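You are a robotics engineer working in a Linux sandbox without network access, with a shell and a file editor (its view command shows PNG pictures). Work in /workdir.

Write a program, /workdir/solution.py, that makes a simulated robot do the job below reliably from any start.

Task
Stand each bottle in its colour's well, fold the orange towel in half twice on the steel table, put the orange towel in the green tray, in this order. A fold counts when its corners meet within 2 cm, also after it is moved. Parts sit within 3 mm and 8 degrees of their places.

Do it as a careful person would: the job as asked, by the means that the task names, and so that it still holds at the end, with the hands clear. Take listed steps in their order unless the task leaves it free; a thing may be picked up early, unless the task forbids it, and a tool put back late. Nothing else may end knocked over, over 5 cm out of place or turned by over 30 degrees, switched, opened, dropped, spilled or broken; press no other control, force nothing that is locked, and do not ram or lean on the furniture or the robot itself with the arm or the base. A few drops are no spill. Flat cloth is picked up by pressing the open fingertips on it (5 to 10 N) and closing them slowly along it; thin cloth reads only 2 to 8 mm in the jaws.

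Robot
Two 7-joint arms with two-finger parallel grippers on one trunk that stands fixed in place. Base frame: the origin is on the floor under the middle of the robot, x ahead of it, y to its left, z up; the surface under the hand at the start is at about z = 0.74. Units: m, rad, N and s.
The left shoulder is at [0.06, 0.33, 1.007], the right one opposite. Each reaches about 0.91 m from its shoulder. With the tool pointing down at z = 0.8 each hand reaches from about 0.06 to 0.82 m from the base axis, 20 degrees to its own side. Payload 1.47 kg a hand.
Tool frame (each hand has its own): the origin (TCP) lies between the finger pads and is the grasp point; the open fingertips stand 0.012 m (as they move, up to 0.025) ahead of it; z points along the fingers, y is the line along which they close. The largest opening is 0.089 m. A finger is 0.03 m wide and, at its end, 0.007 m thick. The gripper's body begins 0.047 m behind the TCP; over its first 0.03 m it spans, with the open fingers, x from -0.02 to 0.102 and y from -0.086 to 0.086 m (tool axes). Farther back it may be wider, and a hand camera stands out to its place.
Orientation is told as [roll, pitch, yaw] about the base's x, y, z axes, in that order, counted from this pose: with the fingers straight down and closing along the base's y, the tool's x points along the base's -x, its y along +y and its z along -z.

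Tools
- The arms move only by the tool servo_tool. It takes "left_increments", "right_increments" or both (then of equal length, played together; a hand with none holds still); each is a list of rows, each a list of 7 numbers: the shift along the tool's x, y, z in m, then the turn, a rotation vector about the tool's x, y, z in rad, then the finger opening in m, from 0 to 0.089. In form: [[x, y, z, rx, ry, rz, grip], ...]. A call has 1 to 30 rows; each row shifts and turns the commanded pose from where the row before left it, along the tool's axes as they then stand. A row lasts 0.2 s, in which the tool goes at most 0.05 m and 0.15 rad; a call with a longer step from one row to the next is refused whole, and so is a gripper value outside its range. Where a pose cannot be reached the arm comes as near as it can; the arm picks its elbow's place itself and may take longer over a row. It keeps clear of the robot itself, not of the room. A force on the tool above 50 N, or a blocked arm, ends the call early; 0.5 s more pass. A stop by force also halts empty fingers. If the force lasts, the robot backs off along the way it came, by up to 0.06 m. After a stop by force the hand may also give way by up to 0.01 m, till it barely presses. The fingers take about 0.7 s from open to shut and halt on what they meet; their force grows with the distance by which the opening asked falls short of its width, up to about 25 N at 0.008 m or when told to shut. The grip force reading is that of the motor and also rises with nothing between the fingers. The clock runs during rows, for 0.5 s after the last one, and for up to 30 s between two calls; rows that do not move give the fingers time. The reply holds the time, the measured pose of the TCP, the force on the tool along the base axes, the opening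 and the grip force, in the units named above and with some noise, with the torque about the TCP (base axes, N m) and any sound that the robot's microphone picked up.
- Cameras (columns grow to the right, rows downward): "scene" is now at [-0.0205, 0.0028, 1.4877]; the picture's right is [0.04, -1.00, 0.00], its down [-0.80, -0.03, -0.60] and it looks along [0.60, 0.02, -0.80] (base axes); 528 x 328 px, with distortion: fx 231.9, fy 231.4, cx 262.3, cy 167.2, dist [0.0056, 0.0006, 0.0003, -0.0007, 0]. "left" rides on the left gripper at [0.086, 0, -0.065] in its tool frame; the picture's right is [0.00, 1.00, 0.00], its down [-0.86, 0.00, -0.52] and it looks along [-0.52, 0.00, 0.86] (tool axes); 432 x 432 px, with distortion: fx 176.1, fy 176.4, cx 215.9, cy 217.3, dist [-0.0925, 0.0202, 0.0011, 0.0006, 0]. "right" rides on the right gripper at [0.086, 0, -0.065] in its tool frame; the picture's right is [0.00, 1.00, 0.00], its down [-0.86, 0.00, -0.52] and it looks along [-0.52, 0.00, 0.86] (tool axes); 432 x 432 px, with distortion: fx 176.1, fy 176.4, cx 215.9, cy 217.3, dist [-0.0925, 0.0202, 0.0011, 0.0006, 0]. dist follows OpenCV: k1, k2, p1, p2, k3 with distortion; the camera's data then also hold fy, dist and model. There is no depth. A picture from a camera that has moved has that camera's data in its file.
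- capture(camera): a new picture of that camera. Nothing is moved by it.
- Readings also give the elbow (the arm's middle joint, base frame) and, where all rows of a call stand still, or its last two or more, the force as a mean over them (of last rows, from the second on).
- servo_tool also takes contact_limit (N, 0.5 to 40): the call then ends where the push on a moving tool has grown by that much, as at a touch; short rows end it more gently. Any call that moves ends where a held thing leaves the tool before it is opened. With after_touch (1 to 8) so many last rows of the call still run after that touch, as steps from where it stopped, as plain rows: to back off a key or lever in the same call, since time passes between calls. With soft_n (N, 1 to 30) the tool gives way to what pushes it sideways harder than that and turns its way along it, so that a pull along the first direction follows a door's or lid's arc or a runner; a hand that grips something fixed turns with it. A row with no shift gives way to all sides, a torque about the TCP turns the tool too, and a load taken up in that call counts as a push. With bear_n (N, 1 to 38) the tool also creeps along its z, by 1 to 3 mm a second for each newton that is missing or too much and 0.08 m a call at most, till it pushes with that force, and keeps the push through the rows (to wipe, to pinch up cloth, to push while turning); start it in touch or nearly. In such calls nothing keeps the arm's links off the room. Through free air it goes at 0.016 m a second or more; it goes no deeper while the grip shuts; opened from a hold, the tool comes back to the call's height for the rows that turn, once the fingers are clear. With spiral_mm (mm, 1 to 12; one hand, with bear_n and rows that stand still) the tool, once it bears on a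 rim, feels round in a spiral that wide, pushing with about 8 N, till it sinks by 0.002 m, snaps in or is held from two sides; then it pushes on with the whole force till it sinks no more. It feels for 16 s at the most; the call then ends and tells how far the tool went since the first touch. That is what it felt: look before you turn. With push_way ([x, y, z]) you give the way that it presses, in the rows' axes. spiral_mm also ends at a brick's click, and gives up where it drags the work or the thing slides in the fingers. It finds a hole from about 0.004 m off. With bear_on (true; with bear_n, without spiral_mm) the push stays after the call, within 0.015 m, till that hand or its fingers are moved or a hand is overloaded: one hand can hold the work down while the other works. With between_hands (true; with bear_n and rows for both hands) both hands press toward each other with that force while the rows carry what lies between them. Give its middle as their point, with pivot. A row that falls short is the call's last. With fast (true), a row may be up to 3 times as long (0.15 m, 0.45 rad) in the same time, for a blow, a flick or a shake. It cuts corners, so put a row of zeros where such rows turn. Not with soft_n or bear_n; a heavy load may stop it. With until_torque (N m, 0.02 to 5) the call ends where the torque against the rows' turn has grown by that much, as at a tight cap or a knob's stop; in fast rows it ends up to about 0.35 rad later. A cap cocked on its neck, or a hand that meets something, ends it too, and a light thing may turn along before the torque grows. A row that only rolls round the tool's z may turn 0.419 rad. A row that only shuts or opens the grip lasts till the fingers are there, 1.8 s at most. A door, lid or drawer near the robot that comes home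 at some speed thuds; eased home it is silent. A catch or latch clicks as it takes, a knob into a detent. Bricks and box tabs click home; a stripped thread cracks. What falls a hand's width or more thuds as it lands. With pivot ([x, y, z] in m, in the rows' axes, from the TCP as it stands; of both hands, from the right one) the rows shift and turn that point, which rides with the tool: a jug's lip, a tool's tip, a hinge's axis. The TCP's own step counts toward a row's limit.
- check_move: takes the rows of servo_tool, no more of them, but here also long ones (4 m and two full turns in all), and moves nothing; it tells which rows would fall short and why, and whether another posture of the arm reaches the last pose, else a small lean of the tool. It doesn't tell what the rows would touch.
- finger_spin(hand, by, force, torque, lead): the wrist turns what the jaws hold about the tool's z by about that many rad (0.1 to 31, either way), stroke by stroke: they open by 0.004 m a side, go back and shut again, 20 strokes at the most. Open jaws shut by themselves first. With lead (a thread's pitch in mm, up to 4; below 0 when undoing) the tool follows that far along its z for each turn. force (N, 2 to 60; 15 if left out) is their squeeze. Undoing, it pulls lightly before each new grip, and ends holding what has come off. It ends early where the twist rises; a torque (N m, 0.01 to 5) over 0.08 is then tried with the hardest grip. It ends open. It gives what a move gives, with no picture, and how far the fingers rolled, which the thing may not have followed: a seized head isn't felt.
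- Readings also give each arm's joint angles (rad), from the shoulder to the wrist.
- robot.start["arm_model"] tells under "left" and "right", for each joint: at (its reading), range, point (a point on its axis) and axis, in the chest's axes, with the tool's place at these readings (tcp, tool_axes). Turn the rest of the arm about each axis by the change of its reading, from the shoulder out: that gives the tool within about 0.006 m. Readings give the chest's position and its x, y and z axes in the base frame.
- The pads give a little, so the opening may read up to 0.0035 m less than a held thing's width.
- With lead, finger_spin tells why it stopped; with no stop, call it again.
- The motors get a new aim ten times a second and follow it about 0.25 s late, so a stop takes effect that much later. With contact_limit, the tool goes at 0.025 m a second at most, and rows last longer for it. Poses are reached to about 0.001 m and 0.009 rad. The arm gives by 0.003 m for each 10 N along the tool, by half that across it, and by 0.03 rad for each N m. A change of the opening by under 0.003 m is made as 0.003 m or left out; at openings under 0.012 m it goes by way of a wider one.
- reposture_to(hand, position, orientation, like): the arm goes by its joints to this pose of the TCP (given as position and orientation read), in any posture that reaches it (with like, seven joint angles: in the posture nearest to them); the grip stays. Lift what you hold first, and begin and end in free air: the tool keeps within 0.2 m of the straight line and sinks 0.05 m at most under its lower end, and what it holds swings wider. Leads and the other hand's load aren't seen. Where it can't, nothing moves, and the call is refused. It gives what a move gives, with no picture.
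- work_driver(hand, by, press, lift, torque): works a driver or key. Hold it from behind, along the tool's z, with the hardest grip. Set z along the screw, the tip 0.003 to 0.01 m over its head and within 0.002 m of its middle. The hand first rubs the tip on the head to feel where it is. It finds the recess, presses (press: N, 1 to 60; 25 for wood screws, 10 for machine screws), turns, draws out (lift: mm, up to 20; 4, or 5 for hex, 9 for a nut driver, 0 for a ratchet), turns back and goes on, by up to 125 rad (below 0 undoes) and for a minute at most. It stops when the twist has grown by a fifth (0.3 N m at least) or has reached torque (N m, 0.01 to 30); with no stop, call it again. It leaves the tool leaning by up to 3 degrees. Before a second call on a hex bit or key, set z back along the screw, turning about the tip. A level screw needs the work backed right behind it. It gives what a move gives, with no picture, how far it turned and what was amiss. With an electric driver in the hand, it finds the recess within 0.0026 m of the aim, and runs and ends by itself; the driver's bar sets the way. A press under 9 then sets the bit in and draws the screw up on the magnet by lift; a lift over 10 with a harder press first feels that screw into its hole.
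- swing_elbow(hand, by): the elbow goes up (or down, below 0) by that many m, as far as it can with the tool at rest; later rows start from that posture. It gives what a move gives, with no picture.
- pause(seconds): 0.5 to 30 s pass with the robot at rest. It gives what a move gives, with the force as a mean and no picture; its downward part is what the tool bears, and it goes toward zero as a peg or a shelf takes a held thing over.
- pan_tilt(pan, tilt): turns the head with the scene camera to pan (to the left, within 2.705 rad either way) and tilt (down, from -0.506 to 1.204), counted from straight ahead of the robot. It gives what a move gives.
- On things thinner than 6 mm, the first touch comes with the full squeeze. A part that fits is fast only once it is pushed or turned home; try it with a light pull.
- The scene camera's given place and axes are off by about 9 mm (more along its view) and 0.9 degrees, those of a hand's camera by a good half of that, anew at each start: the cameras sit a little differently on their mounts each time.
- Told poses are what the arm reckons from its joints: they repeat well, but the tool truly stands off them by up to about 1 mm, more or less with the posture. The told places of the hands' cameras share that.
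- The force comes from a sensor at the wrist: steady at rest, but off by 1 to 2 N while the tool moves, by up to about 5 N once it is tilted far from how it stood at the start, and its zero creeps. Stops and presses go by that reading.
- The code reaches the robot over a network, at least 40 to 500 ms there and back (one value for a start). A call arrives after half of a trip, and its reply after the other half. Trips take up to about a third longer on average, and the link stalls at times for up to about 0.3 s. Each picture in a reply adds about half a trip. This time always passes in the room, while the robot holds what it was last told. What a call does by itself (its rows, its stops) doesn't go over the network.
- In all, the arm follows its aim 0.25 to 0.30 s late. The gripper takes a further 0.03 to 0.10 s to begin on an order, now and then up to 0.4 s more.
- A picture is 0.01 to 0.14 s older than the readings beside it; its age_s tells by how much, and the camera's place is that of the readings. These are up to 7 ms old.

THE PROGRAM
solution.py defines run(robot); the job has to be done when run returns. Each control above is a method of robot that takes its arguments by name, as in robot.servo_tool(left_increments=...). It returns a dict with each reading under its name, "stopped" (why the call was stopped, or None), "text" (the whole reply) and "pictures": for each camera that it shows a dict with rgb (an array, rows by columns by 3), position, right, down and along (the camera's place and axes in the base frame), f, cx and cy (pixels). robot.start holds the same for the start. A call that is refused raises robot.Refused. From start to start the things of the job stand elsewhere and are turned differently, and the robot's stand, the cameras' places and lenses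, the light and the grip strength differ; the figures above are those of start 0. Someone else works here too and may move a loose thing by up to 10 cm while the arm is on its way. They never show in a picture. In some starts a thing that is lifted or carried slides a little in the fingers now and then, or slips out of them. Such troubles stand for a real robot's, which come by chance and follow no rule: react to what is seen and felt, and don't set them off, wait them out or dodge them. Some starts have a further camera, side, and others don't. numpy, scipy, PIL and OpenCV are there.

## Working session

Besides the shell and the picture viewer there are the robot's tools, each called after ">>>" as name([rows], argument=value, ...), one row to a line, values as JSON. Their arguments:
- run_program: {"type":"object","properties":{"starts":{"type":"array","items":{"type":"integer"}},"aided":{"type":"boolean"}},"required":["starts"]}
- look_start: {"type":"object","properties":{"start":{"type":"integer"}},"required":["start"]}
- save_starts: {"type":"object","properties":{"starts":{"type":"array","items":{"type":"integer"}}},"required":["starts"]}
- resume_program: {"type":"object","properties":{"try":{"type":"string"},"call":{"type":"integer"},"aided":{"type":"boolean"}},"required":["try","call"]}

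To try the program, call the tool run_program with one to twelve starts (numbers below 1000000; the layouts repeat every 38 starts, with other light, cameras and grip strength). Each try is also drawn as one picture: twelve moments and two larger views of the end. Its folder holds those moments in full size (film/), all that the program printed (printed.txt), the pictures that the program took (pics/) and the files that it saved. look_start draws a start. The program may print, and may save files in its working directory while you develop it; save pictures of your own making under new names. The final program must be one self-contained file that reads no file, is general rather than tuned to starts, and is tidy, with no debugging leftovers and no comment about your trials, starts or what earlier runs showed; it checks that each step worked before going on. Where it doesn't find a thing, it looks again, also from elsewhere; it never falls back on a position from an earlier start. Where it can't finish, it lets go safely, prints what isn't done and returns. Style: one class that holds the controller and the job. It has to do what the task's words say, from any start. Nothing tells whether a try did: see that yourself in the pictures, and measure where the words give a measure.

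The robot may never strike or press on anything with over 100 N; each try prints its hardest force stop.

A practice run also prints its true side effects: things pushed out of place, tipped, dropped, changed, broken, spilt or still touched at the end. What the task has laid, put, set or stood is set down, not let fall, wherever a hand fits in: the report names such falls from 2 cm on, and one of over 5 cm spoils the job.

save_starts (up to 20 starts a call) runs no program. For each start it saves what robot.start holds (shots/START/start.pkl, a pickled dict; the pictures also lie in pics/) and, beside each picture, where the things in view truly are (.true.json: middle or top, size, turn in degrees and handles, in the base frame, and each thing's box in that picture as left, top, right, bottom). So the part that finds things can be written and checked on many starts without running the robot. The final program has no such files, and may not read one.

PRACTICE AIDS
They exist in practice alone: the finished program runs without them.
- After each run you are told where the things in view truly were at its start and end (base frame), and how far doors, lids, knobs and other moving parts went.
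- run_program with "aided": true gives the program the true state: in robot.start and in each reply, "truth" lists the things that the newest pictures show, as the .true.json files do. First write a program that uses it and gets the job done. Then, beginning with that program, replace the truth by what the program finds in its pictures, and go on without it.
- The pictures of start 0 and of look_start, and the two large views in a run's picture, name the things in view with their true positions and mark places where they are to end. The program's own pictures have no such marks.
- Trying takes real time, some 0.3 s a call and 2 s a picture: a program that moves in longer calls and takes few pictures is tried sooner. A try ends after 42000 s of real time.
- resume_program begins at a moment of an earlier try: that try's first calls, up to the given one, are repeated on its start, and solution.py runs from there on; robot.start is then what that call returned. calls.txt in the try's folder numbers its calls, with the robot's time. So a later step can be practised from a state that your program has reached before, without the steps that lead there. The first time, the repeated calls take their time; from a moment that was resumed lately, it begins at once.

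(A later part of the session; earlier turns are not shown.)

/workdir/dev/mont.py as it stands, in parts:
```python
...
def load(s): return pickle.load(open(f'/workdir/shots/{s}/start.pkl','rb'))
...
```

View /workdir/dev/scene_0.png

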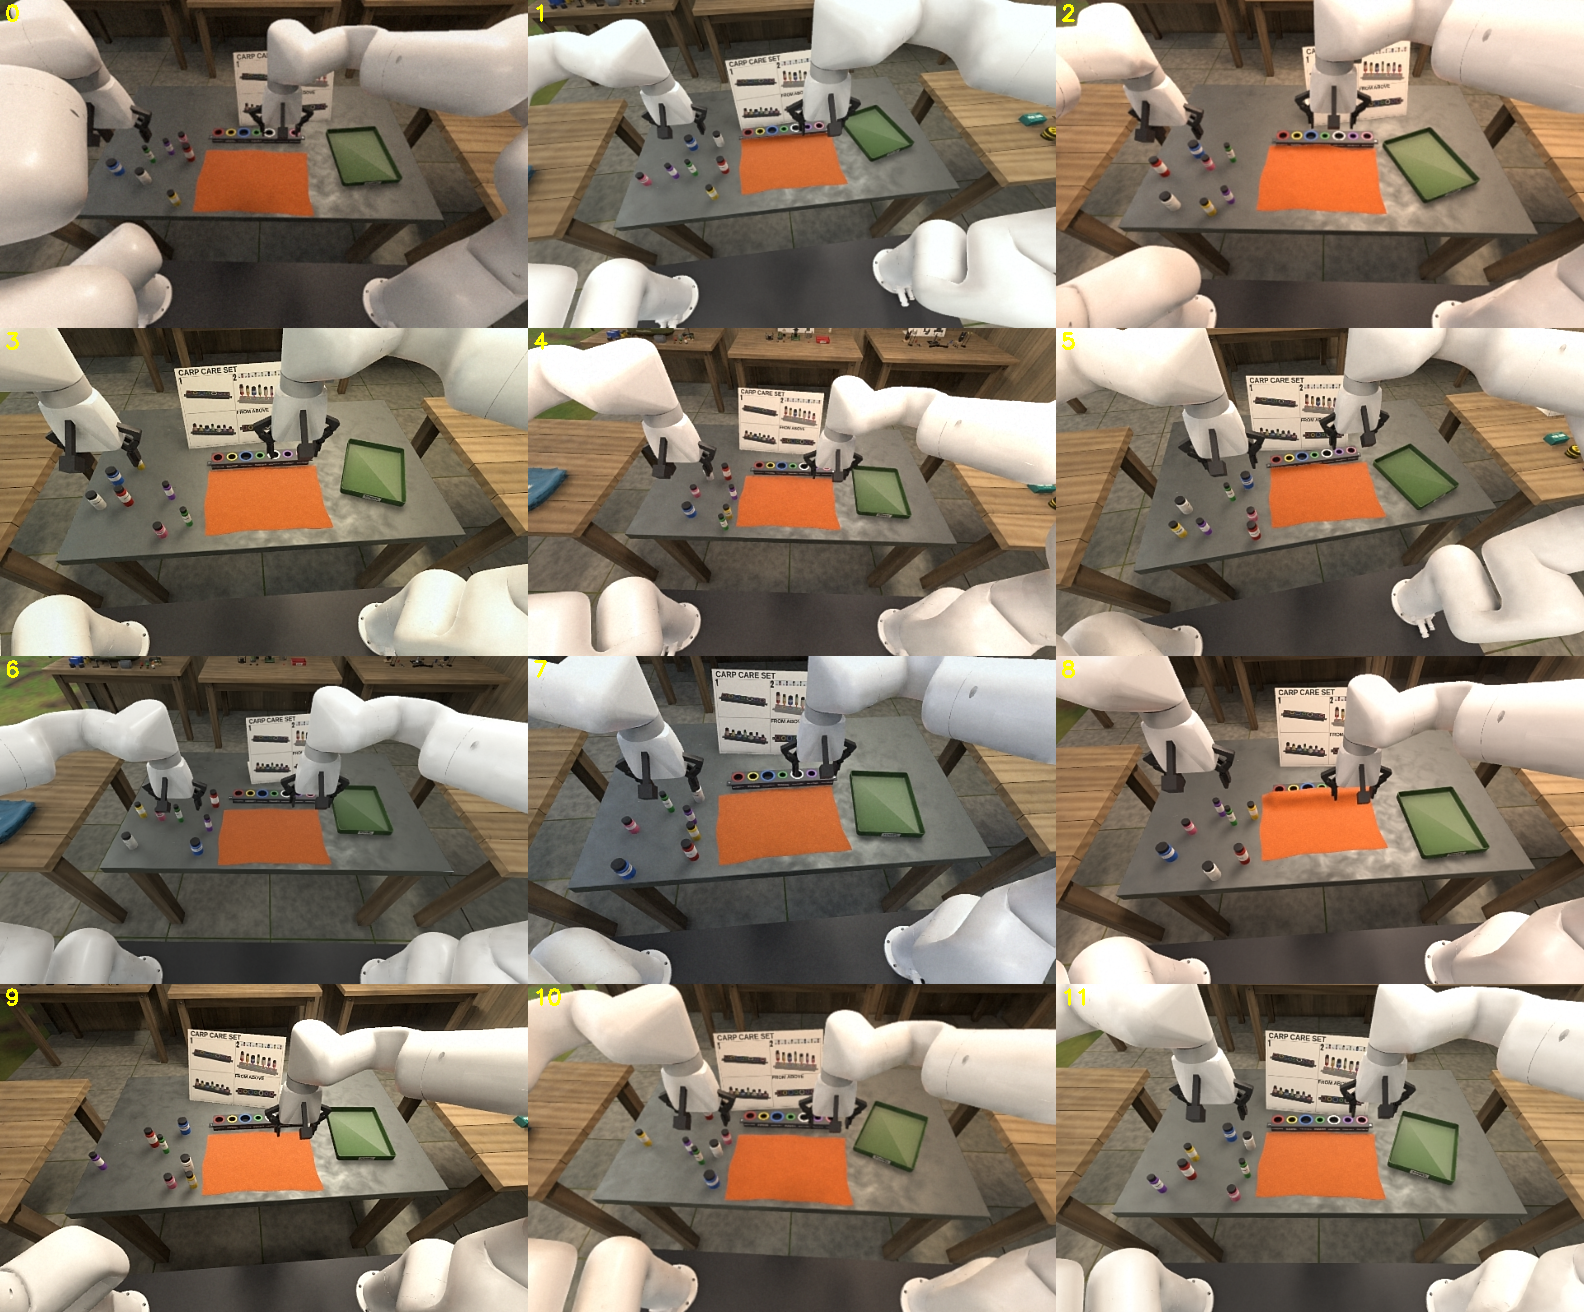

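View /workdir/dev/scene_12.png

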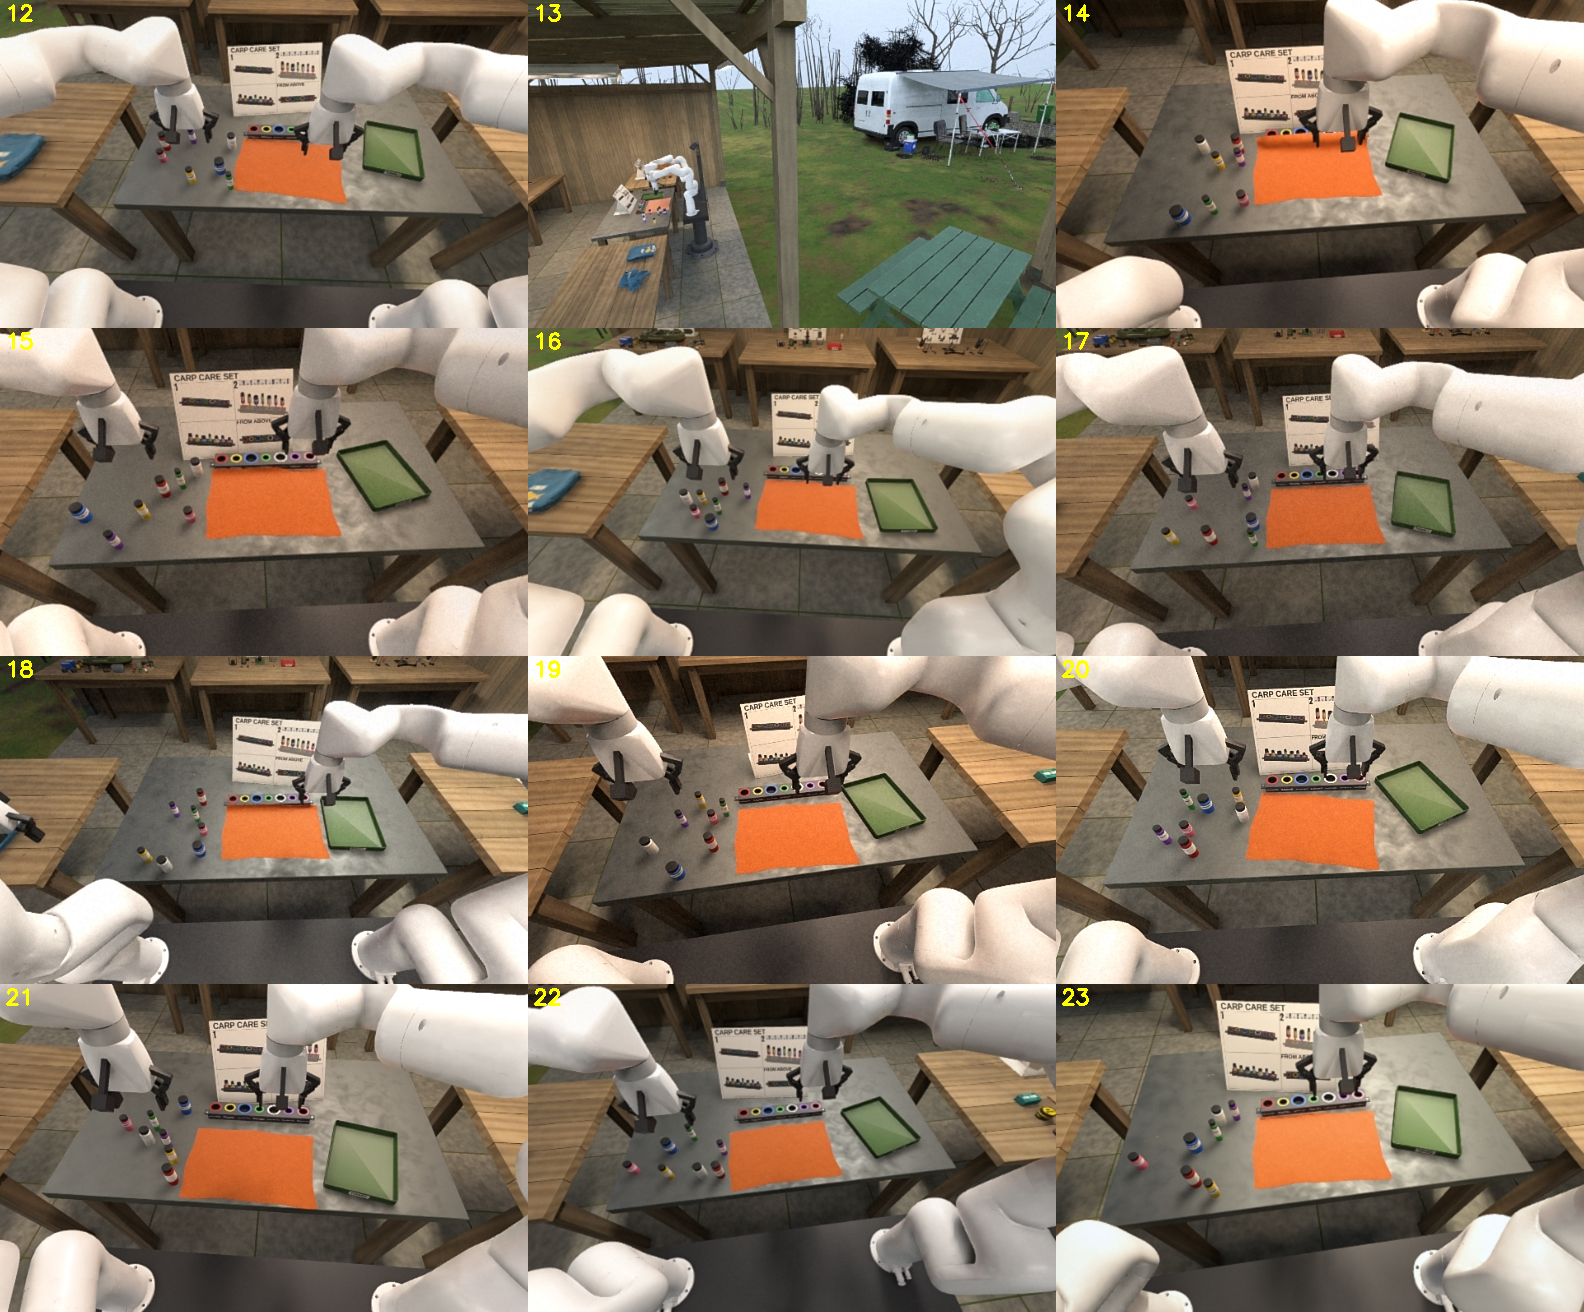

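View /workdir/dev/scene_24.png

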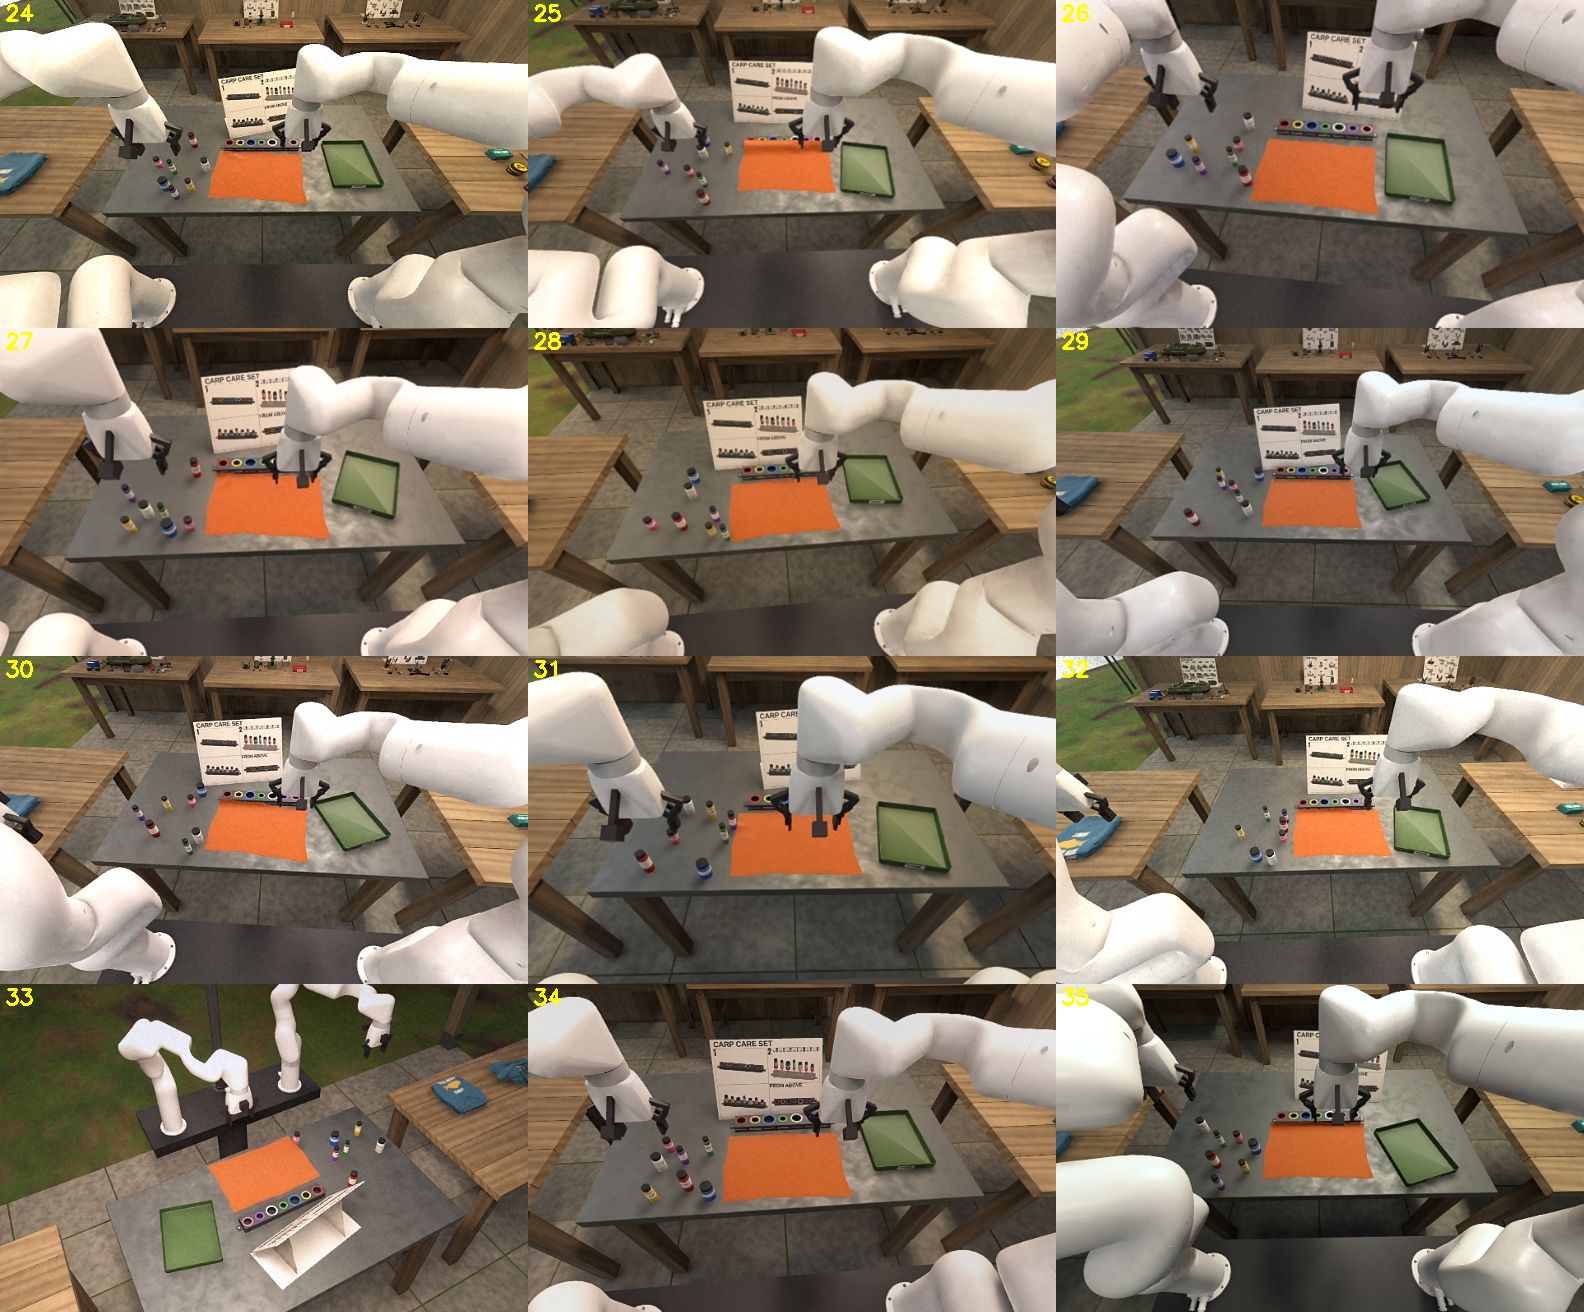

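```bash
cd /workdir && python3 - <<'E'
import json,numpy as np
names=set()
for s in range(38):
    th={}
    for c in ['scene','left','right']:
        for t in json.load(open(f'/workdir/shots/{s}/pics/000_{c}.true.json'))['things']: th[t['name']]=t
    names|=set(th)
    B=np.array([t['centre'][:2] for n,t in th.items() if 'bottle' in n])
    D=np.linalg.norm(B[:,None]-B[None],axis=2)+np.eye(len(B))
    tw=th['orange towel']; C=np.array(tw['corners'])
    print(s,len(B),'bx %.2f %.2f by %.2f %.2f dmin %.3f'%(B[:,0].min(),B[:,0].max(),B[:,1].min(),B[:,1].max(),D.min()),'tw',tw['centre'][:2],tw['top_z'],'x %.3f %.3f'%(C[:,0].min(),C[:,0].max()),'tab',th['steel table']['top'],th['steel table']['yaw'],'tray',th['tray']['top'][:2],th['tray']['yaw'])
print(names)
E
```

```text
0 7 bx 0.36 0.65 by 0.31 0.58 dmin 0.069 tw [0.467, 0.053] 0.742 x 0.318 0.609 tab [0.69, 0.05, 0.74] -90.0 tray [0.585, -0.375] -84.0
1 7 bx 0.39 0.66 by 0.21 0.52 dmin 0.077 tw [0.527, -0.058] 0.769 x 0.384 0.661 tab [0.69, -0.05, 0.74] -90.0 tray [0.636, -0.463] -74.0
2 7 bx 0.36 0.61 by 0.31 0.58 dmin 0.067 tw [0.515, 0.014] 0.758 x 0.369 0.654 tab [0.69, 0.0, 0.74] -90.0 tray [0.576, -0.376] -68.0
3 7 bx 0.38 0.68 by 0.20 0.52 dmin 0.089 tw [0.508, -0.056] 0.742 x 0.365 0.647 tab [0.69, -0.05, 0.74] -90.0 tray [0.596, -0.48] -111.0
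4 7 bx 0.40 0.67 by 0.26 0.42 dmin 0.053 tw [0.552, 0.018] 0.742 x 0.408 0.689 tab [0.74, 0.0, 0.74] -90.0 tray [0.613, -0.395] -94.0
5 7 bx 0.36 0.59 by 0.12 0.36 dmin 0.073 tw [0.51, -0.153] 0.763 x 0.353 0.652 tab [0.69, -0.15, 0.74] -90.0 tray [0.52, -0.542] -70.0
6 7 bx 0.48 0.73 by 0.22 0.52 dmin 0.085 tw [0.574, -0.036] 0.742 x 0.426 0.715 tab [0.79, -0.05, 0.74] -90.0 tray [0.715, -0.421] -92.0
7 7 bx 0.34 0.62 by 0.25 0.45 dmin 0.065 tw [0.501, -0.027] 0.742 x 0.347 0.648 tab [0.69, -0.05, 0.74] -90.0 tray [0.544, -0.404] -97.0
8 7 bx 0.35 0.60 by 0.20 0.47 dmin 0.067 tw [0.548, -0.03] 0.779 x 0.397 0.688 tab [0.69, -0.05, 0.74] -90.0 tray [0.511, -0.453] -86.0
9 7 bx 0.44 0.70 by 0.20 0.53 dmin 0.064 tw [0.538, -0.044] 0.742 x 0.390 0.679 tab [0.74, -0.05, 0.74] -90.0 tray [0.645, -0.456] -94.0
10 7 bx 0.38 0.70 by 0.29 0.60 dmin 0.064 tw [0.472, 0.045] 0.742 x 0.329 0.609 tab [0.69, 0.05, 0.74] -90.0 tray [0.63, -0.347] -115.0
11 7 bx 0.36 0.62 by 0.25 0.52 dmin 0.076 tw [0.506, 0.002] 0.742 x 0.359 0.646 tab [0.69, 0.0, 0.74] -90.0 tray [0.577, -0.389] -111.0
12 7 bx 0.49 0.72 by 0.14 0.43 dmin 0.068 tw [0.602, -0.084] 0.747 x 0.438 0.759 tab [0.79, -0.1, 0.74] -90.0 tray [0.701, -0.515] -105.0
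13 7 bx 0.37 0.61 by 0.15 0.45 dmin 0.061 tw [0.481, -0.107] 0.742 x 0.336 0.619 tab [0.69, -0.1, 0.74] -90.0 tray [0.585, -0.433] -89.0
14 7 bx 0.36 0.65 by 0.20 0.38 dmin 0.060 tw [0.547, -0.037] 0.783 x 0.404 0.675 tab [0.69, -0.05, 0.74] -90.0 tray [0.606, -0.445] -114.0
15 7 bx 0.36 0.64 by 0.20 0.54 dmin 0.062 tw [0.514, -0.056] 0.757 x 0.367 0.652 tab [0.69, -0.05, 0.74] -90.0 tray [0.608, -0.463] -76.0
16 7 bx 0.47 0.65 by 0.21 0.46 dmin 0.068 tw [0.598, -0.057] 0.742 x 0.443 0.745 tab [0.79, -0.05, 0.74] -90.0 tray [0.62, -0.439] -87.0
17 7 bx 0.43 0.71 by 0.20 0.48 dmin 0.070 tw [0.55, -0.049] 0.742 x 0.405 0.689 tab [0.74, -0.05, 0.74] -90.0 tray [0.574, -0.448] -109.0
18 7 bx 0.36 0.69 by 0.23 0.42 dmin 0.079 tw [0.527, -0.062] 0.771 x 0.383 0.659 tab [0.69, -0.05, 0.74] -90.0 tray [0.553, -0.396] -94.0
19 7 bx 0.37 0.66 by 0.14 0.40 dmin 0.053 tw [0.475, -0.105] 0.742 x 0.321 0.622 tab [0.69, -0.1, 0.74] -90.0 tray [0.563, -0.478] -78.0
20 7 bx 0.40 0.60 by 0.21 0.45 dmin 0.059 tw [0.488, -0.033] 0.742 x 0.316 0.652 tab [0.69, -0.05, 0.74] -90.0 tray [0.608, -0.432] -67.0
21 7 bx 0.38 0.68 by 0.30 0.52 dmin 0.061 tw [0.461, 0.063] 0.742 x 0.312 0.603 tab [0.69, 0.05, 0.74] -90.0 tray [0.497, -0.309] -103.0
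22 7 bx 0.40 0.59 by 0.20 0.53 dmin 0.069 tw [0.474, -0.033] 0.742 x 0.324 0.618 tab [0.69, -0.05, 0.74] -90.0 tray [0.55, -0.466] -74.0
23 7 bx 0.37 0.66 by 0.18 0.47 dmin 0.054 tw [0.502, -0.09] 0.742 x 0.346 0.651 tab [0.69, -0.1, 0.74] -90.0 tray [0.551, -0.477] -111.0
24 7 bx 0.43 0.74 by 0.26 0.49 dmin 0.068 tw [0.556, 0.016] 0.746 x 0.398 0.707 tab [0.74, 0.0, 0.74] -90.0 tray [0.612, -0.422] -90.0
25 7 bx 0.37 0.69 by 0.26 0.53 dmin 0.079 tw [0.552, -0.007] 0.781 x 0.400 0.690 tab [0.69, 0.0, 0.74] -90.0 tray [0.517, -0.367] -101.0
26 7 bx 0.46 0.73 by 0.29 0.57 dmin 0.074 tw [0.532, 0.063] 0.742 x 0.385 0.673 tab [0.74, 0.05, 0.74] -90.0 tray [0.582, -0.292] -94.0
27 7 bx 0.44 0.70 by 0.21 0.44 dmin 0.057 tw [0.556, -0.052] 0.75 x 0.398 0.702 tab [0.74, -0.05, 0.74] -90.0 tray [0.629, -0.445] -113.0
28 7 bx 0.41 0.72 by 0.18 0.47 dmin 0.056 tw [0.549, -0.029] 0.742 x 0.396 0.696 tab [0.74, -0.05, 0.74] -90.0 tray [0.661, -0.437] -96.0
29 7 bx 0.48 0.75 by 0.32 0.53 dmin 0.056 tw [0.608, 0.049] 0.742 x 0.465 0.747 tab [0.79, 0.05, 0.74] -90.0 tray [0.718, -0.352] -74.0
30 7 bx 0.42 0.76 by 0.29 0.58 dmin 0.066 tw [0.563, 0.051] 0.769 x 0.403 0.702 tab [0.74, 0.05, 0.74] -90.0 tray [0.625, -0.352] -68.0
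31 7 bx 0.47 0.75 by 0.19 0.43 dmin 0.069 tw [0.602, -0.031] 0.75 x 0.460 0.740 tab [0.79, -0.05, 0.74] -90.0 tray [0.615, -0.442] -101.0
32 7 bx 0.46 0.69 by 0.15 0.34 dmin 0.056 tw [0.616, -0.107] 0.759 x 0.470 0.752 tab [0.79, -0.1, 0.74] -90.0 tray [0.602, -0.476] -105.0
33 7 bx 0.44 0.77 by 0.14 0.46 dmin 0.058 tw [0.522, -0.073] 0.742 x 0.376 0.662 tab [0.74, -0.1, 0.74] -90.0 tray [0.676, -0.49] -105.0
34 7 bx 0.42 0.63 by 0.21 0.38 dmin 0.079 tw [0.538, -0.044] 0.742 x 0.390 0.679 tab [0.74, -0.05, 0.74] -90.0 tray [0.62, -0.465] -89.0
35 7 bx 0.35 0.63 by 0.26 0.50 dmin 0.068 tw [0.523, 0.009] 0.766 x 0.377 0.655 tab [0.69, 0.0, 0.74] -90.0 tray [0.499, -0.384] -73.0
36 7 bx 0.41 0.70 by 0.26 0.52 dmin 0.076 tw [0.521, -0.06] 0.742 x 0.375 0.660 tab [0.74, -0.05, 0.74] -90.0 tray [0.562, -0.415] -82.0
37 7 bx 0.36 0.71 by 0.24 0.39 dmin 0.062 tw [0.505, -0.056] 0.742 x 0.354 0.649 tab [0.69, -0.05, 0.74] -90.0 tray [0.587, -0.469] -102.0
{'steel table', 'leaflet', 'green care bottle', 'yellow care bottle', 'red care bottle', 'white care bottle', 'green tray', 'blue care bottle', 'pink care bottle', 'purple care bottle', 'tray', 'orange towel'}
```

```bash
cd /workdir && python3 - <<'E'
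import pickle,numpy as np,cv2
def load(s): return pickle.load(open(f'/workdir/shots/{s}/start.pkl','rb'))
for s in range(38):
    d=load(s)
    p=d['pictures']
    print(s,d['left_position'],d['left_orientation'],d['right_position'],d['right_orientation'],d.get('head pan, tilt'),p['scene']['position'].round(2),p['scene']['f'],p['left']['f'],p['right']['f'],p['left']['rgb'].shape,list(p))
ims=[]
for s in [1,8,14,25,3,35]:
    ims.append(cv2.resize(load(s)['pictures']['right']['rgb'][:,:,::-1],None,fx=1.5,fy=1.5,interpolation=cv2.INTER_CUBIC))
cv2.imwrite('dev/a.png',np.vstack([np.hstack(ims[:3]),np.hstack(ims[3:])]))
ims=[]
for s in [1,8,13,33,3,35]:
    ims.append(cv2.resize(load(s)['pictures']['left']['rgb'][:,:,::-1],None,fx=1.5,fy=1.5,interpolation=cv2.INTER_CUBIC))
cv2.imwrite('dev/b.png',np.vstack([np.hstack(ims[:3]),np.hstack(ims[3:])]))
E
```

```text
0 [0.3713, 0.3453, 1.0757] [-0.002, 0.0, 0.002] [0.461, -0.0345, 1.0074] [-0.002, 0.0, 0.002] [0.035, 0.929] [-0.02  0.    1.49] 231.9 176.1 176.1 (432, 432, 3) ['scene', 'right', 'left']
1 [0.4692, 0.2557, 1.0226] [0.0, -0.001, 0.0] [0.3696, -0.1291, 1.0829] [0.0, 0.0, 0.0] [-0.117, 0.946] [-0.02 -0.01  1.49] 213.8 176.1 176.1 (432, 432, 3) ['scene', 'right', 'left']
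2 [0.4451, 0.3688, 1.0243] [0.0, 0.0, 0.0] [0.4623, -0.0164, 1.0495] [0.0, -0.002, 0.002] [0.012, 0.932] [-0.02  0.    1.49] 247.5 176.1 176.1 (432, 432, 3) ['scene', 'right', 'left']
3 [0.3685, 0.2795, 1.0941] [0.004, 0.0, 0.0] [0.3768, -0.1069, 1.0905] [0.0, 0.0, 0.0] [-0.087, 0.948] [-0.02 -0.01  1.49] 254.1 176.1 176.1 (432, 432, 3) ['scene', 'right', 'left', 'side']
4 [0.3728, 0.2739, 1.0948] [0.0, 0.0, -0.002] [0.4488, -0.1125, 1.0156] [0.0, 0.0, -0.002] [0.024, 0.901] [-0.02  0.    1.49] 213.1 176.1 176.1 (432, 432, 3) ['scene', 'right', 'left']
5 [0.3772, 0.1051, 1.0842] [0.0, 0.0, 0.0] [0.4195, -0.1964, 1.0726] [0.0, -0.002, -0.002] [-0.195, 0.958] [-0.02 -0.02  1.49] 231.5 176.1 176.1 (432, 432, 3) ['scene', 'right', 'left']
6 [0.462, 0.2379, 1.0209] [0.0, 0.0, 0.0] [0.4441, -0.1302, 1.056] [0.0, 0.0, 0.0] [0.003, 0.864] [-0.01  0.    1.49] 237.4 176.1 176.1 (432, 432, 3) ['scene', 'right', 'left']
7 [0.4073, 0.2199, 1.0407] [-0.002, -0.002, 0.0] [0.4484, -0.1148, 1.0281] [0.0, 0.0, 0.0] [-0.079, 0.955] [-0.02 -0.01  1.49] 266.5 176.1 176.1 (432, 432, 3) ['scene', 'right', 'left']
8 [0.4053, 0.2233, 1.0953] [0.0, -0.001, -0.002] [0.4475, -0.1182, 0.9876] [0.0, -0.002, 0.0] [-0.073, 0.934] [-0.02 -0.01  1.49] 252.2 176.1 176.1 (432, 432, 3) ['scene', 'right', 'left']
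9 [0.3276, 0.6281, 1.011] [0.0, 0.0, 0.0] [0.4426, -0.1353, 0.9966] [0.0, 0.0, 0.0] [-0.087, 0.892] [-0.02 -0.01  1.49] 242.6 176.1 176.1 (432, 432, 3) ['scene', 'right', 'left']
10 [0.3969, 0.238, 1.0559] [0.0, 0.0, 0.0] [0.4572, -0.0721, 0.9915] [0.0, 0.0, 0.0] [0.054, 0.939] [-0.02  0.    1.49] 246.4 176.1 176.1 (432, 432, 3) ['scene', 'right', 'left']
11 [0.4028, 0.2279, 1.0795] [0.0, 0.0, 0.0] [0.4449, -0.128, 1.0491] [0.0, 0.0, -0.002] [0.01, 0.911] [-0.02  0.    1.49] 255.2 176.1 176.1 (432, 432, 3) ['scene', 'right', 'left']
12 [0.4605, 0.2133, 1.033] [0.0, 0.0, 0.0] [0.4392, -0.1462, 1.0148] [0.0, 0.0, -0.002] [0.024, 0.862] [-0.02  0.    1.49] 240.1 176.1 176.1 (432, 432, 3) ['scene', 'right', 'left']
13 [0.4384, 0.1474, 1.0128] [0.0, 0.0, -0.002] [0.5463, -0.2302, 0.9989] [-0.001, -0.002, 0.0] None [-0.12  3.67  2.29] 276.4 176.1 176.1 (432, 432, 3) ['scene', 'right', 'left', 'side']
14 [0.3212, 0.6335, 1.013] [0.0, 0.0, -0.002] [0.3819, -0.0863, 1.0569] [0.0, 0.0, 0.0] [-0.082, 0.942] [-0.02 -0.01  1.49] 260.2 176.1 176.1 (432, 432, 3) ['scene', 'right', 'left']
15 [0.4618, 0.2915, 1.0269] [-0.002, -0.002, 0.002] [0.4446, -0.1286, 1.0462] [0.0, 0.0, 0.0] [-0.056, 0.915] [-0.02 -0.    1.49] 267.4 176.1 176.1 (432, 432, 3) ['scene', 'right', 'left']
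16 [0.4102, 0.2143, 1.0903] [0.0, -0.002, -0.002] [0.5025, -0.083, 0.9949] [0.0, 0.0, -0.002] [0.052, 0.852] [-0.02  0.    1.49] 227.5 176.1 176.1 (432, 432, 3) ['scene', 'right', 'left']
17 [0.4046, 0.2258, 1.0811] [0.002, -0.003, -0.007] [0.4527, -0.0936, 1.0466] [-0.003, -0.003, -0.001] [-0.044, 0.873] [-0.02 -0.    1.49] 241.4 176.1 176.1 (432, 432, 3) ['scene', 'right', 'left']
18 [0.3245, 0.631, 1.0099] [0.0, -0.002, 0.0] [0.4623, -0.1888, 0.9918] [0.0, 0.0, -0.001] [-0.028, 0.916] [-0.02 -0.    1.49] 216.0 176.1 176.1 (432, 432, 3) ['scene', 'right', 'left']
19 [0.4051, 0.2241, 1.0939] [0.0, -0.002, -0.002] [0.3652, -0.142, 1.0923] [-0.002, 0.002, 0.0] [-0.14, 0.935] [-0.02 -0.01  1.49] 236.5 176.1 176.1 (432, 432, 3) ['scene', 'right', 'left']
20 [0.4178, 0.1974, 1.0683] [0.0, 0.002, 0.0] [0.4511, -0.1053, 1.036] [0.0, 0.0, 0.0] [-0.068, 0.946] [-0.02 -0.01  1.49] 264.6 176.1 176.1 (432, 432, 3) ['scene', 'right', 'left']
21 [0.3709, 0.277, 1.0951] [0.0, 0.0, -0.002] [0.4619, -0.019, 1.0278] [-0.002, 0.002, -0.002] [0.065, 0.946] [-0.02  0.01  1.49] 265.9 176.1 176.1 (432, 432, 3) ['scene', 'right', 'left']
22 [0.3908, 0.2482, 1.0595] [0.0, 0.0, 0.0] [0.4405, -0.1434, 1.0601] [0.0, 0.0, -0.002] [-0.126, 0.96] [-0.02 -0.01  1.49] 216.4 176.1 176.1 (432, 432, 3) ['scene', 'right', 'left']
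23 [0.3277, 0.6281, 1.0935] [0.0, 0.0, 0.0] [0.4475, -0.1192, 1.0467] [0.0, 0.0, -0.002] [-0.148, 0.956] [-0.02 -0.01  1.49] 274.0 176.1 176.1 (432, 432, 3) ['scene', 'right', 'left']
24 [0.3693, 0.2792, 1.0949] [0.0, 0.0, 0.0] [0.4468, -0.1191, 1.0351] [0.004, 0.004, -0.005] [-0.014, 0.885] [-0.02 -0.    1.49] 200.2 176.1 176.1 (432, 432, 3) ['scene', 'right', 'left']
25 [0.466, 0.3278, 0.988] [0.002, -0.002, 0.0] [0.379, -0.0987, 1.0719] [0.002, -0.002, 0.002] [-0.045, 0.932] [-0.02 -0.    1.49] 203.9 176.1 176.1 (432, 432, 3) ['scene', 'right', 'left']
26 [0.4708, 0.3654, 1.0667] [0.002, -0.004, -0.002] [0.4872, -0.0879, 1.0878] [0.0, 0.0, 0.0] [0.099, 0.915] [-0.02  0.01  1.49] 252.9 176.1 176.1 (432, 432, 3) ['scene', 'right', 'left']
27 [0.3965, 0.2393, 1.0958] [0.0, -0.002, -0.003] [0.4482, -0.1183, 0.9954] [0.002, -0.002, -0.002] [-0.056, 0.894] [-0.02 -0.    1.49] 258.9 176.1 176.1 (432, 432, 3) ['scene', 'right', 'left']
28 [0.3041, 0.6477, 1.063] [0.0, 0.0, 0.0] [0.445, -0.1266, 1.0147] [0.0, 0.0, 0.0] [-0.084, 0.887] [-0.02 -0.01  1.49] 225.8 176.1 176.1 (432, 432, 3) ['scene', 'right', 'left']
29 [0.2762, 0.667, 1.0947] [-0.002, 0.0, 0.0] [0.4802, -0.1133, 1.0391] [0.0, 0.0, 0.0] [0.014, 0.843] [-0.02  0.    1.49] 210.8 176.1 176.1 (432, 432, 3) ['scene', 'right', 'left']
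30 [0.2776, 0.6664, 1.0243] [0.0, 0.0, 0.0] [0.4567, -0.0753, 1.0144] [0.0, 0.0, -0.002] [0.059, 0.89] [-0.02  0.    1.49] 215.9 176.1 176.1 (432, 432, 3) ['scene', 'right', 'left']
31 [0.3748, 0.2715, 1.0766] [0.0, 0.0, 0.0] [0.3875, -0.0609, 1.069] [0.0, -0.002, -0.002] [-0.019, 0.841] [-0.01 -0.    1.5 ] 274.3 176.1 176.1 (432, 432, 3) ['scene', 'right', 'left']
32 [0.4456, 0.6728, 1.0395] [0.0, 0.001, 0.0] [0.4187, -0.1972, 1.0876] [0.0, 0.0, -0.002] [-0.028, 0.843] [-0.02 -0.    1.49] 203.4 176.1 176.1 (432, 432, 3) ['scene', 'right', 'left']
33 [0.3402, 0.6159, 1.033] [-0.002, 0.0, 0.0] [0.4414, -0.1389, 1.0385] [0.0, 0.0, 0.0] None [ 1.62 -0.66  2.29] 443.1 176.1 176.1 (432, 432, 3) ['scene', 'right', 'left', 'side']
34 [0.4482, 0.3042, 1.0371] [0.0, 0.002, 0.003] [0.4311, -0.1679, 1.0206] [0.0, 0.002, -0.002] [-0.063, 0.894] [-0.02 -0.01  1.49] 260.0 176.1 176.1 (432, 432, 3) ['scene', 'right', 'left']
35 [0.4491, 0.3867, 1.0949] [0.0, -0.002, -0.001] [0.3899, -0.0393, 1.065] [0.0, 0.0, 0.0] [-0.005, 0.93] [-0.02 -0.    1.49] 221.0 176.1 176.1 (432, 432, 3) ['scene', 'right', 'left']
36 [0.3041, 0.6479, 1.074] [0.0, -0.002, 0.002] [0.5029, -0.114, 0.9849] [0.0, 0.002, 0.0] [-0.073, 0.897] [-0.02 -0.01  1.49] 276.5 176.1 176.1 (432, 432, 3) ['scene', 'right', 'left', 'side']
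37 [0.3933, 0.2445, 1.0952] [0.002, 0.0, -0.002] [0.4327, -0.1638, 1.0135] [0.0, 0.0, -0.004] [-0.077, 0.927] [-0.02 -0.01  1.49] 258.4 176.1 176.1 (432, 432, 3) ['scene', 'right', 'left']
```

View /workdir/dev/a.png

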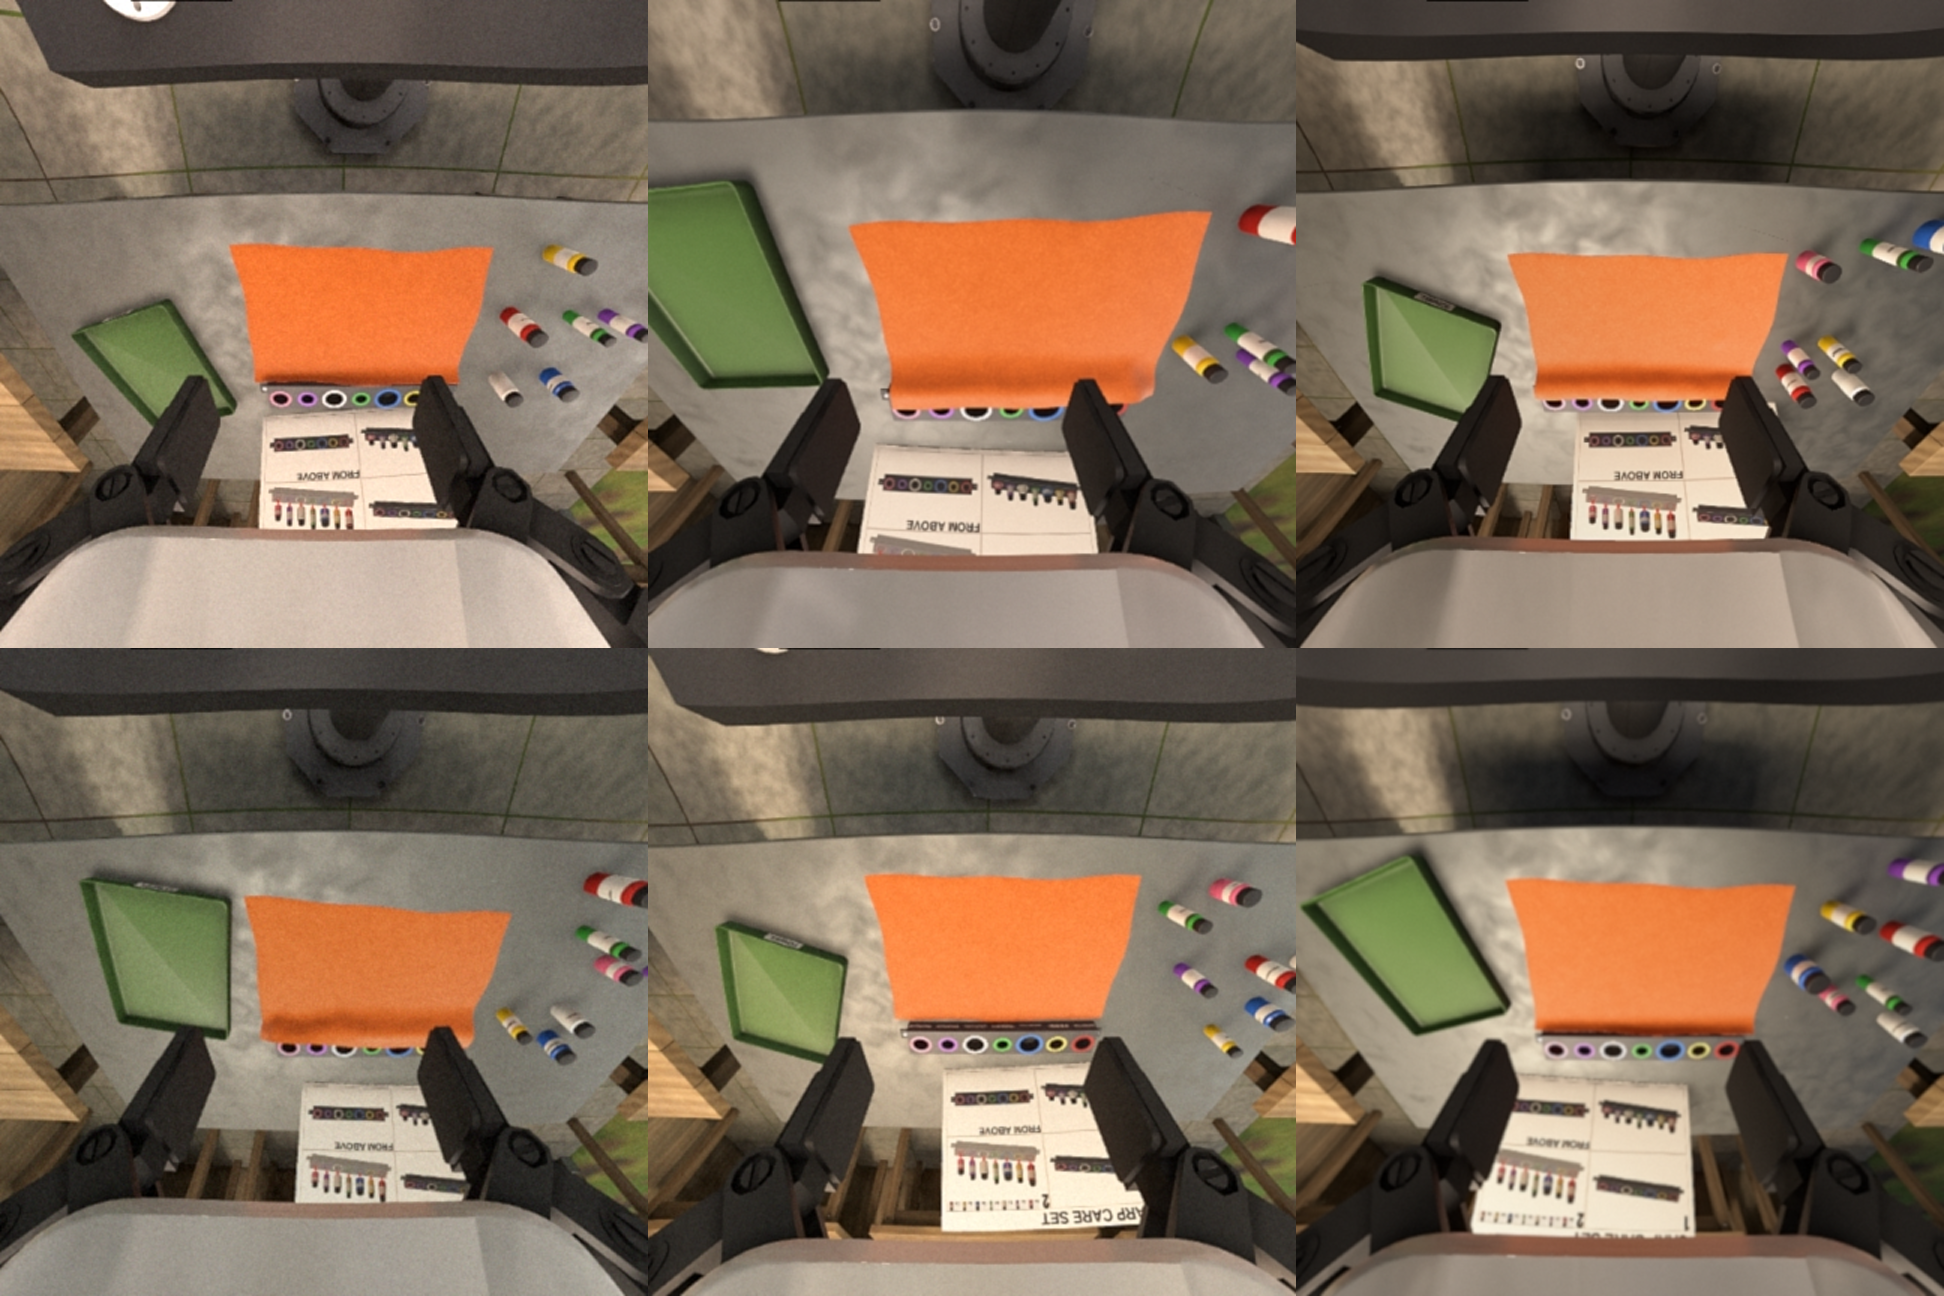

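```bash
cd /workdir && cat > dev/base0.py <<'E'
import numpy as np, pickle, time
from scipy.spatial.transform import Rotation as Rot
R0=np.diag([-1.,1.,-1.])
def rpy(o): return Rot.from_euler('xyz',o).as_matrix()@R0
def tool(yaw,lean=0.):
    # lean>0: fingers point to the camera's side
    return Rot.from_euler('z',yaw).as_matrix()@R0@Rot.from_euler('y',lean).as_matrix()
class B:
    def __init__(s,robot):
        s.r=robot; s.last=robot.start; s.grip={'left':.089,'right':.089}; s.shots=[]
    def pose(s,h): return np.array(s.last[h+'_position']),rpy(s.last[h+'_orientation'])
    def rows(s,h,p,R,grip=None,v=.04,w=.14):
        p0,Ra=s.pose(h); p=np.array(p,float)
        rv=Rot.from_matrix(Ra.T@R).as_rotvec()
        n=max(1,int(np.ceil(max(np.linalg.norm(p-p0)/v,np.linalg.norm(rv)/w))))
        g=s.grip[h] if grip is None else grip; s.grip[h]=g
        out=[]
        for i in range(n):
            Ri=Ra@Rot.from_rotvec(rv*i/n).as_matrix()
            out.append([*map(float,Ri.T@(p-p0)/n),*map(float,rv/n),g])
        return out
    def move(s,h,p,R,grip=None,v=.04,w=.14,**k):
        rows=s.rows(h,p,R,grip,v,w)
        for i in range(0,len(rows),30):
            s.last=s.r.servo_tool(**{h+'_increments':rows[i:i+30]},**k)
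        q,Q=s.pose(h)
        print(h,'err',(q-p).round(4),Rot.from_matrix(Q@R.T).as_rotvec().round(3),s.last['stopped'],s.last[h+'_joint angles'],list(s.last.get('pictures',{})),s.last['clock'])
    def snap(s,c):
        d=s.r.capture(camera=c); s.shots.append((c,d)); return d
    def save(s): pickle.dump(s.shots,open('shots.pkl','wb'))
E
cat dev/base0.py > solution.py; cat >> solution.py <<'E'
def run(robot):
    b=B(robot)
    print([a for a in dir(robot) if not a.startswith('_')])
    print(robot.start.get('truth'))
    d=b.snap('right'); print(d.keys(), d['text'])
    b.move('right',[.5,-.07,1.0],tool(0,-.5)); b.snap('right'); print(b.last['text'])
    b.move('right',[.62,-.07,.95],tool(0,-.5)); b.snap('right')
    b.move('right',[.62,0,.86],tool(0,0)); b.snap('right')
    b.move('right',[.62,-.1,.82],tool(0,0)); b.snap('right')
    b.move('right',[.55,-.1,.95],tool(0,0))
    b.move('right',[.55,-.1,.95],tool(1.5,0)); b.snap('right')
    b.move('right',[.55,-.1,.95],tool(3.1,0)); b.snap('right')
    b.move('right',[.62,-.05,.9],tool(3.14,-.54)); b.snap('right')
    b.move('right',[.62,-.05,.83],tool(3.14,-.54)); b.snap('right');b.snap('scene')
    b.move('right',[.5,-.2,1.],tool(3.14,-.54))
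    b.move('left',[.45,.4,.95],tool(0,0)); b.snap('left')
    b.move('left',[.42,.4,.87],tool(0,0)); b.snap('left')
    b.move('left',[.42,.4,.95],tool(0,0),grip=.04); b.snap('left')
    b.move('left',[.42,.4,.95],tool(0,0),grip=.0); b.snap('left')
    print(robot.check_move(left_increments=[[-.4,-.5,.1,0,0,0,.05]]))
    b.save()
E
```

```text
(no output)
```

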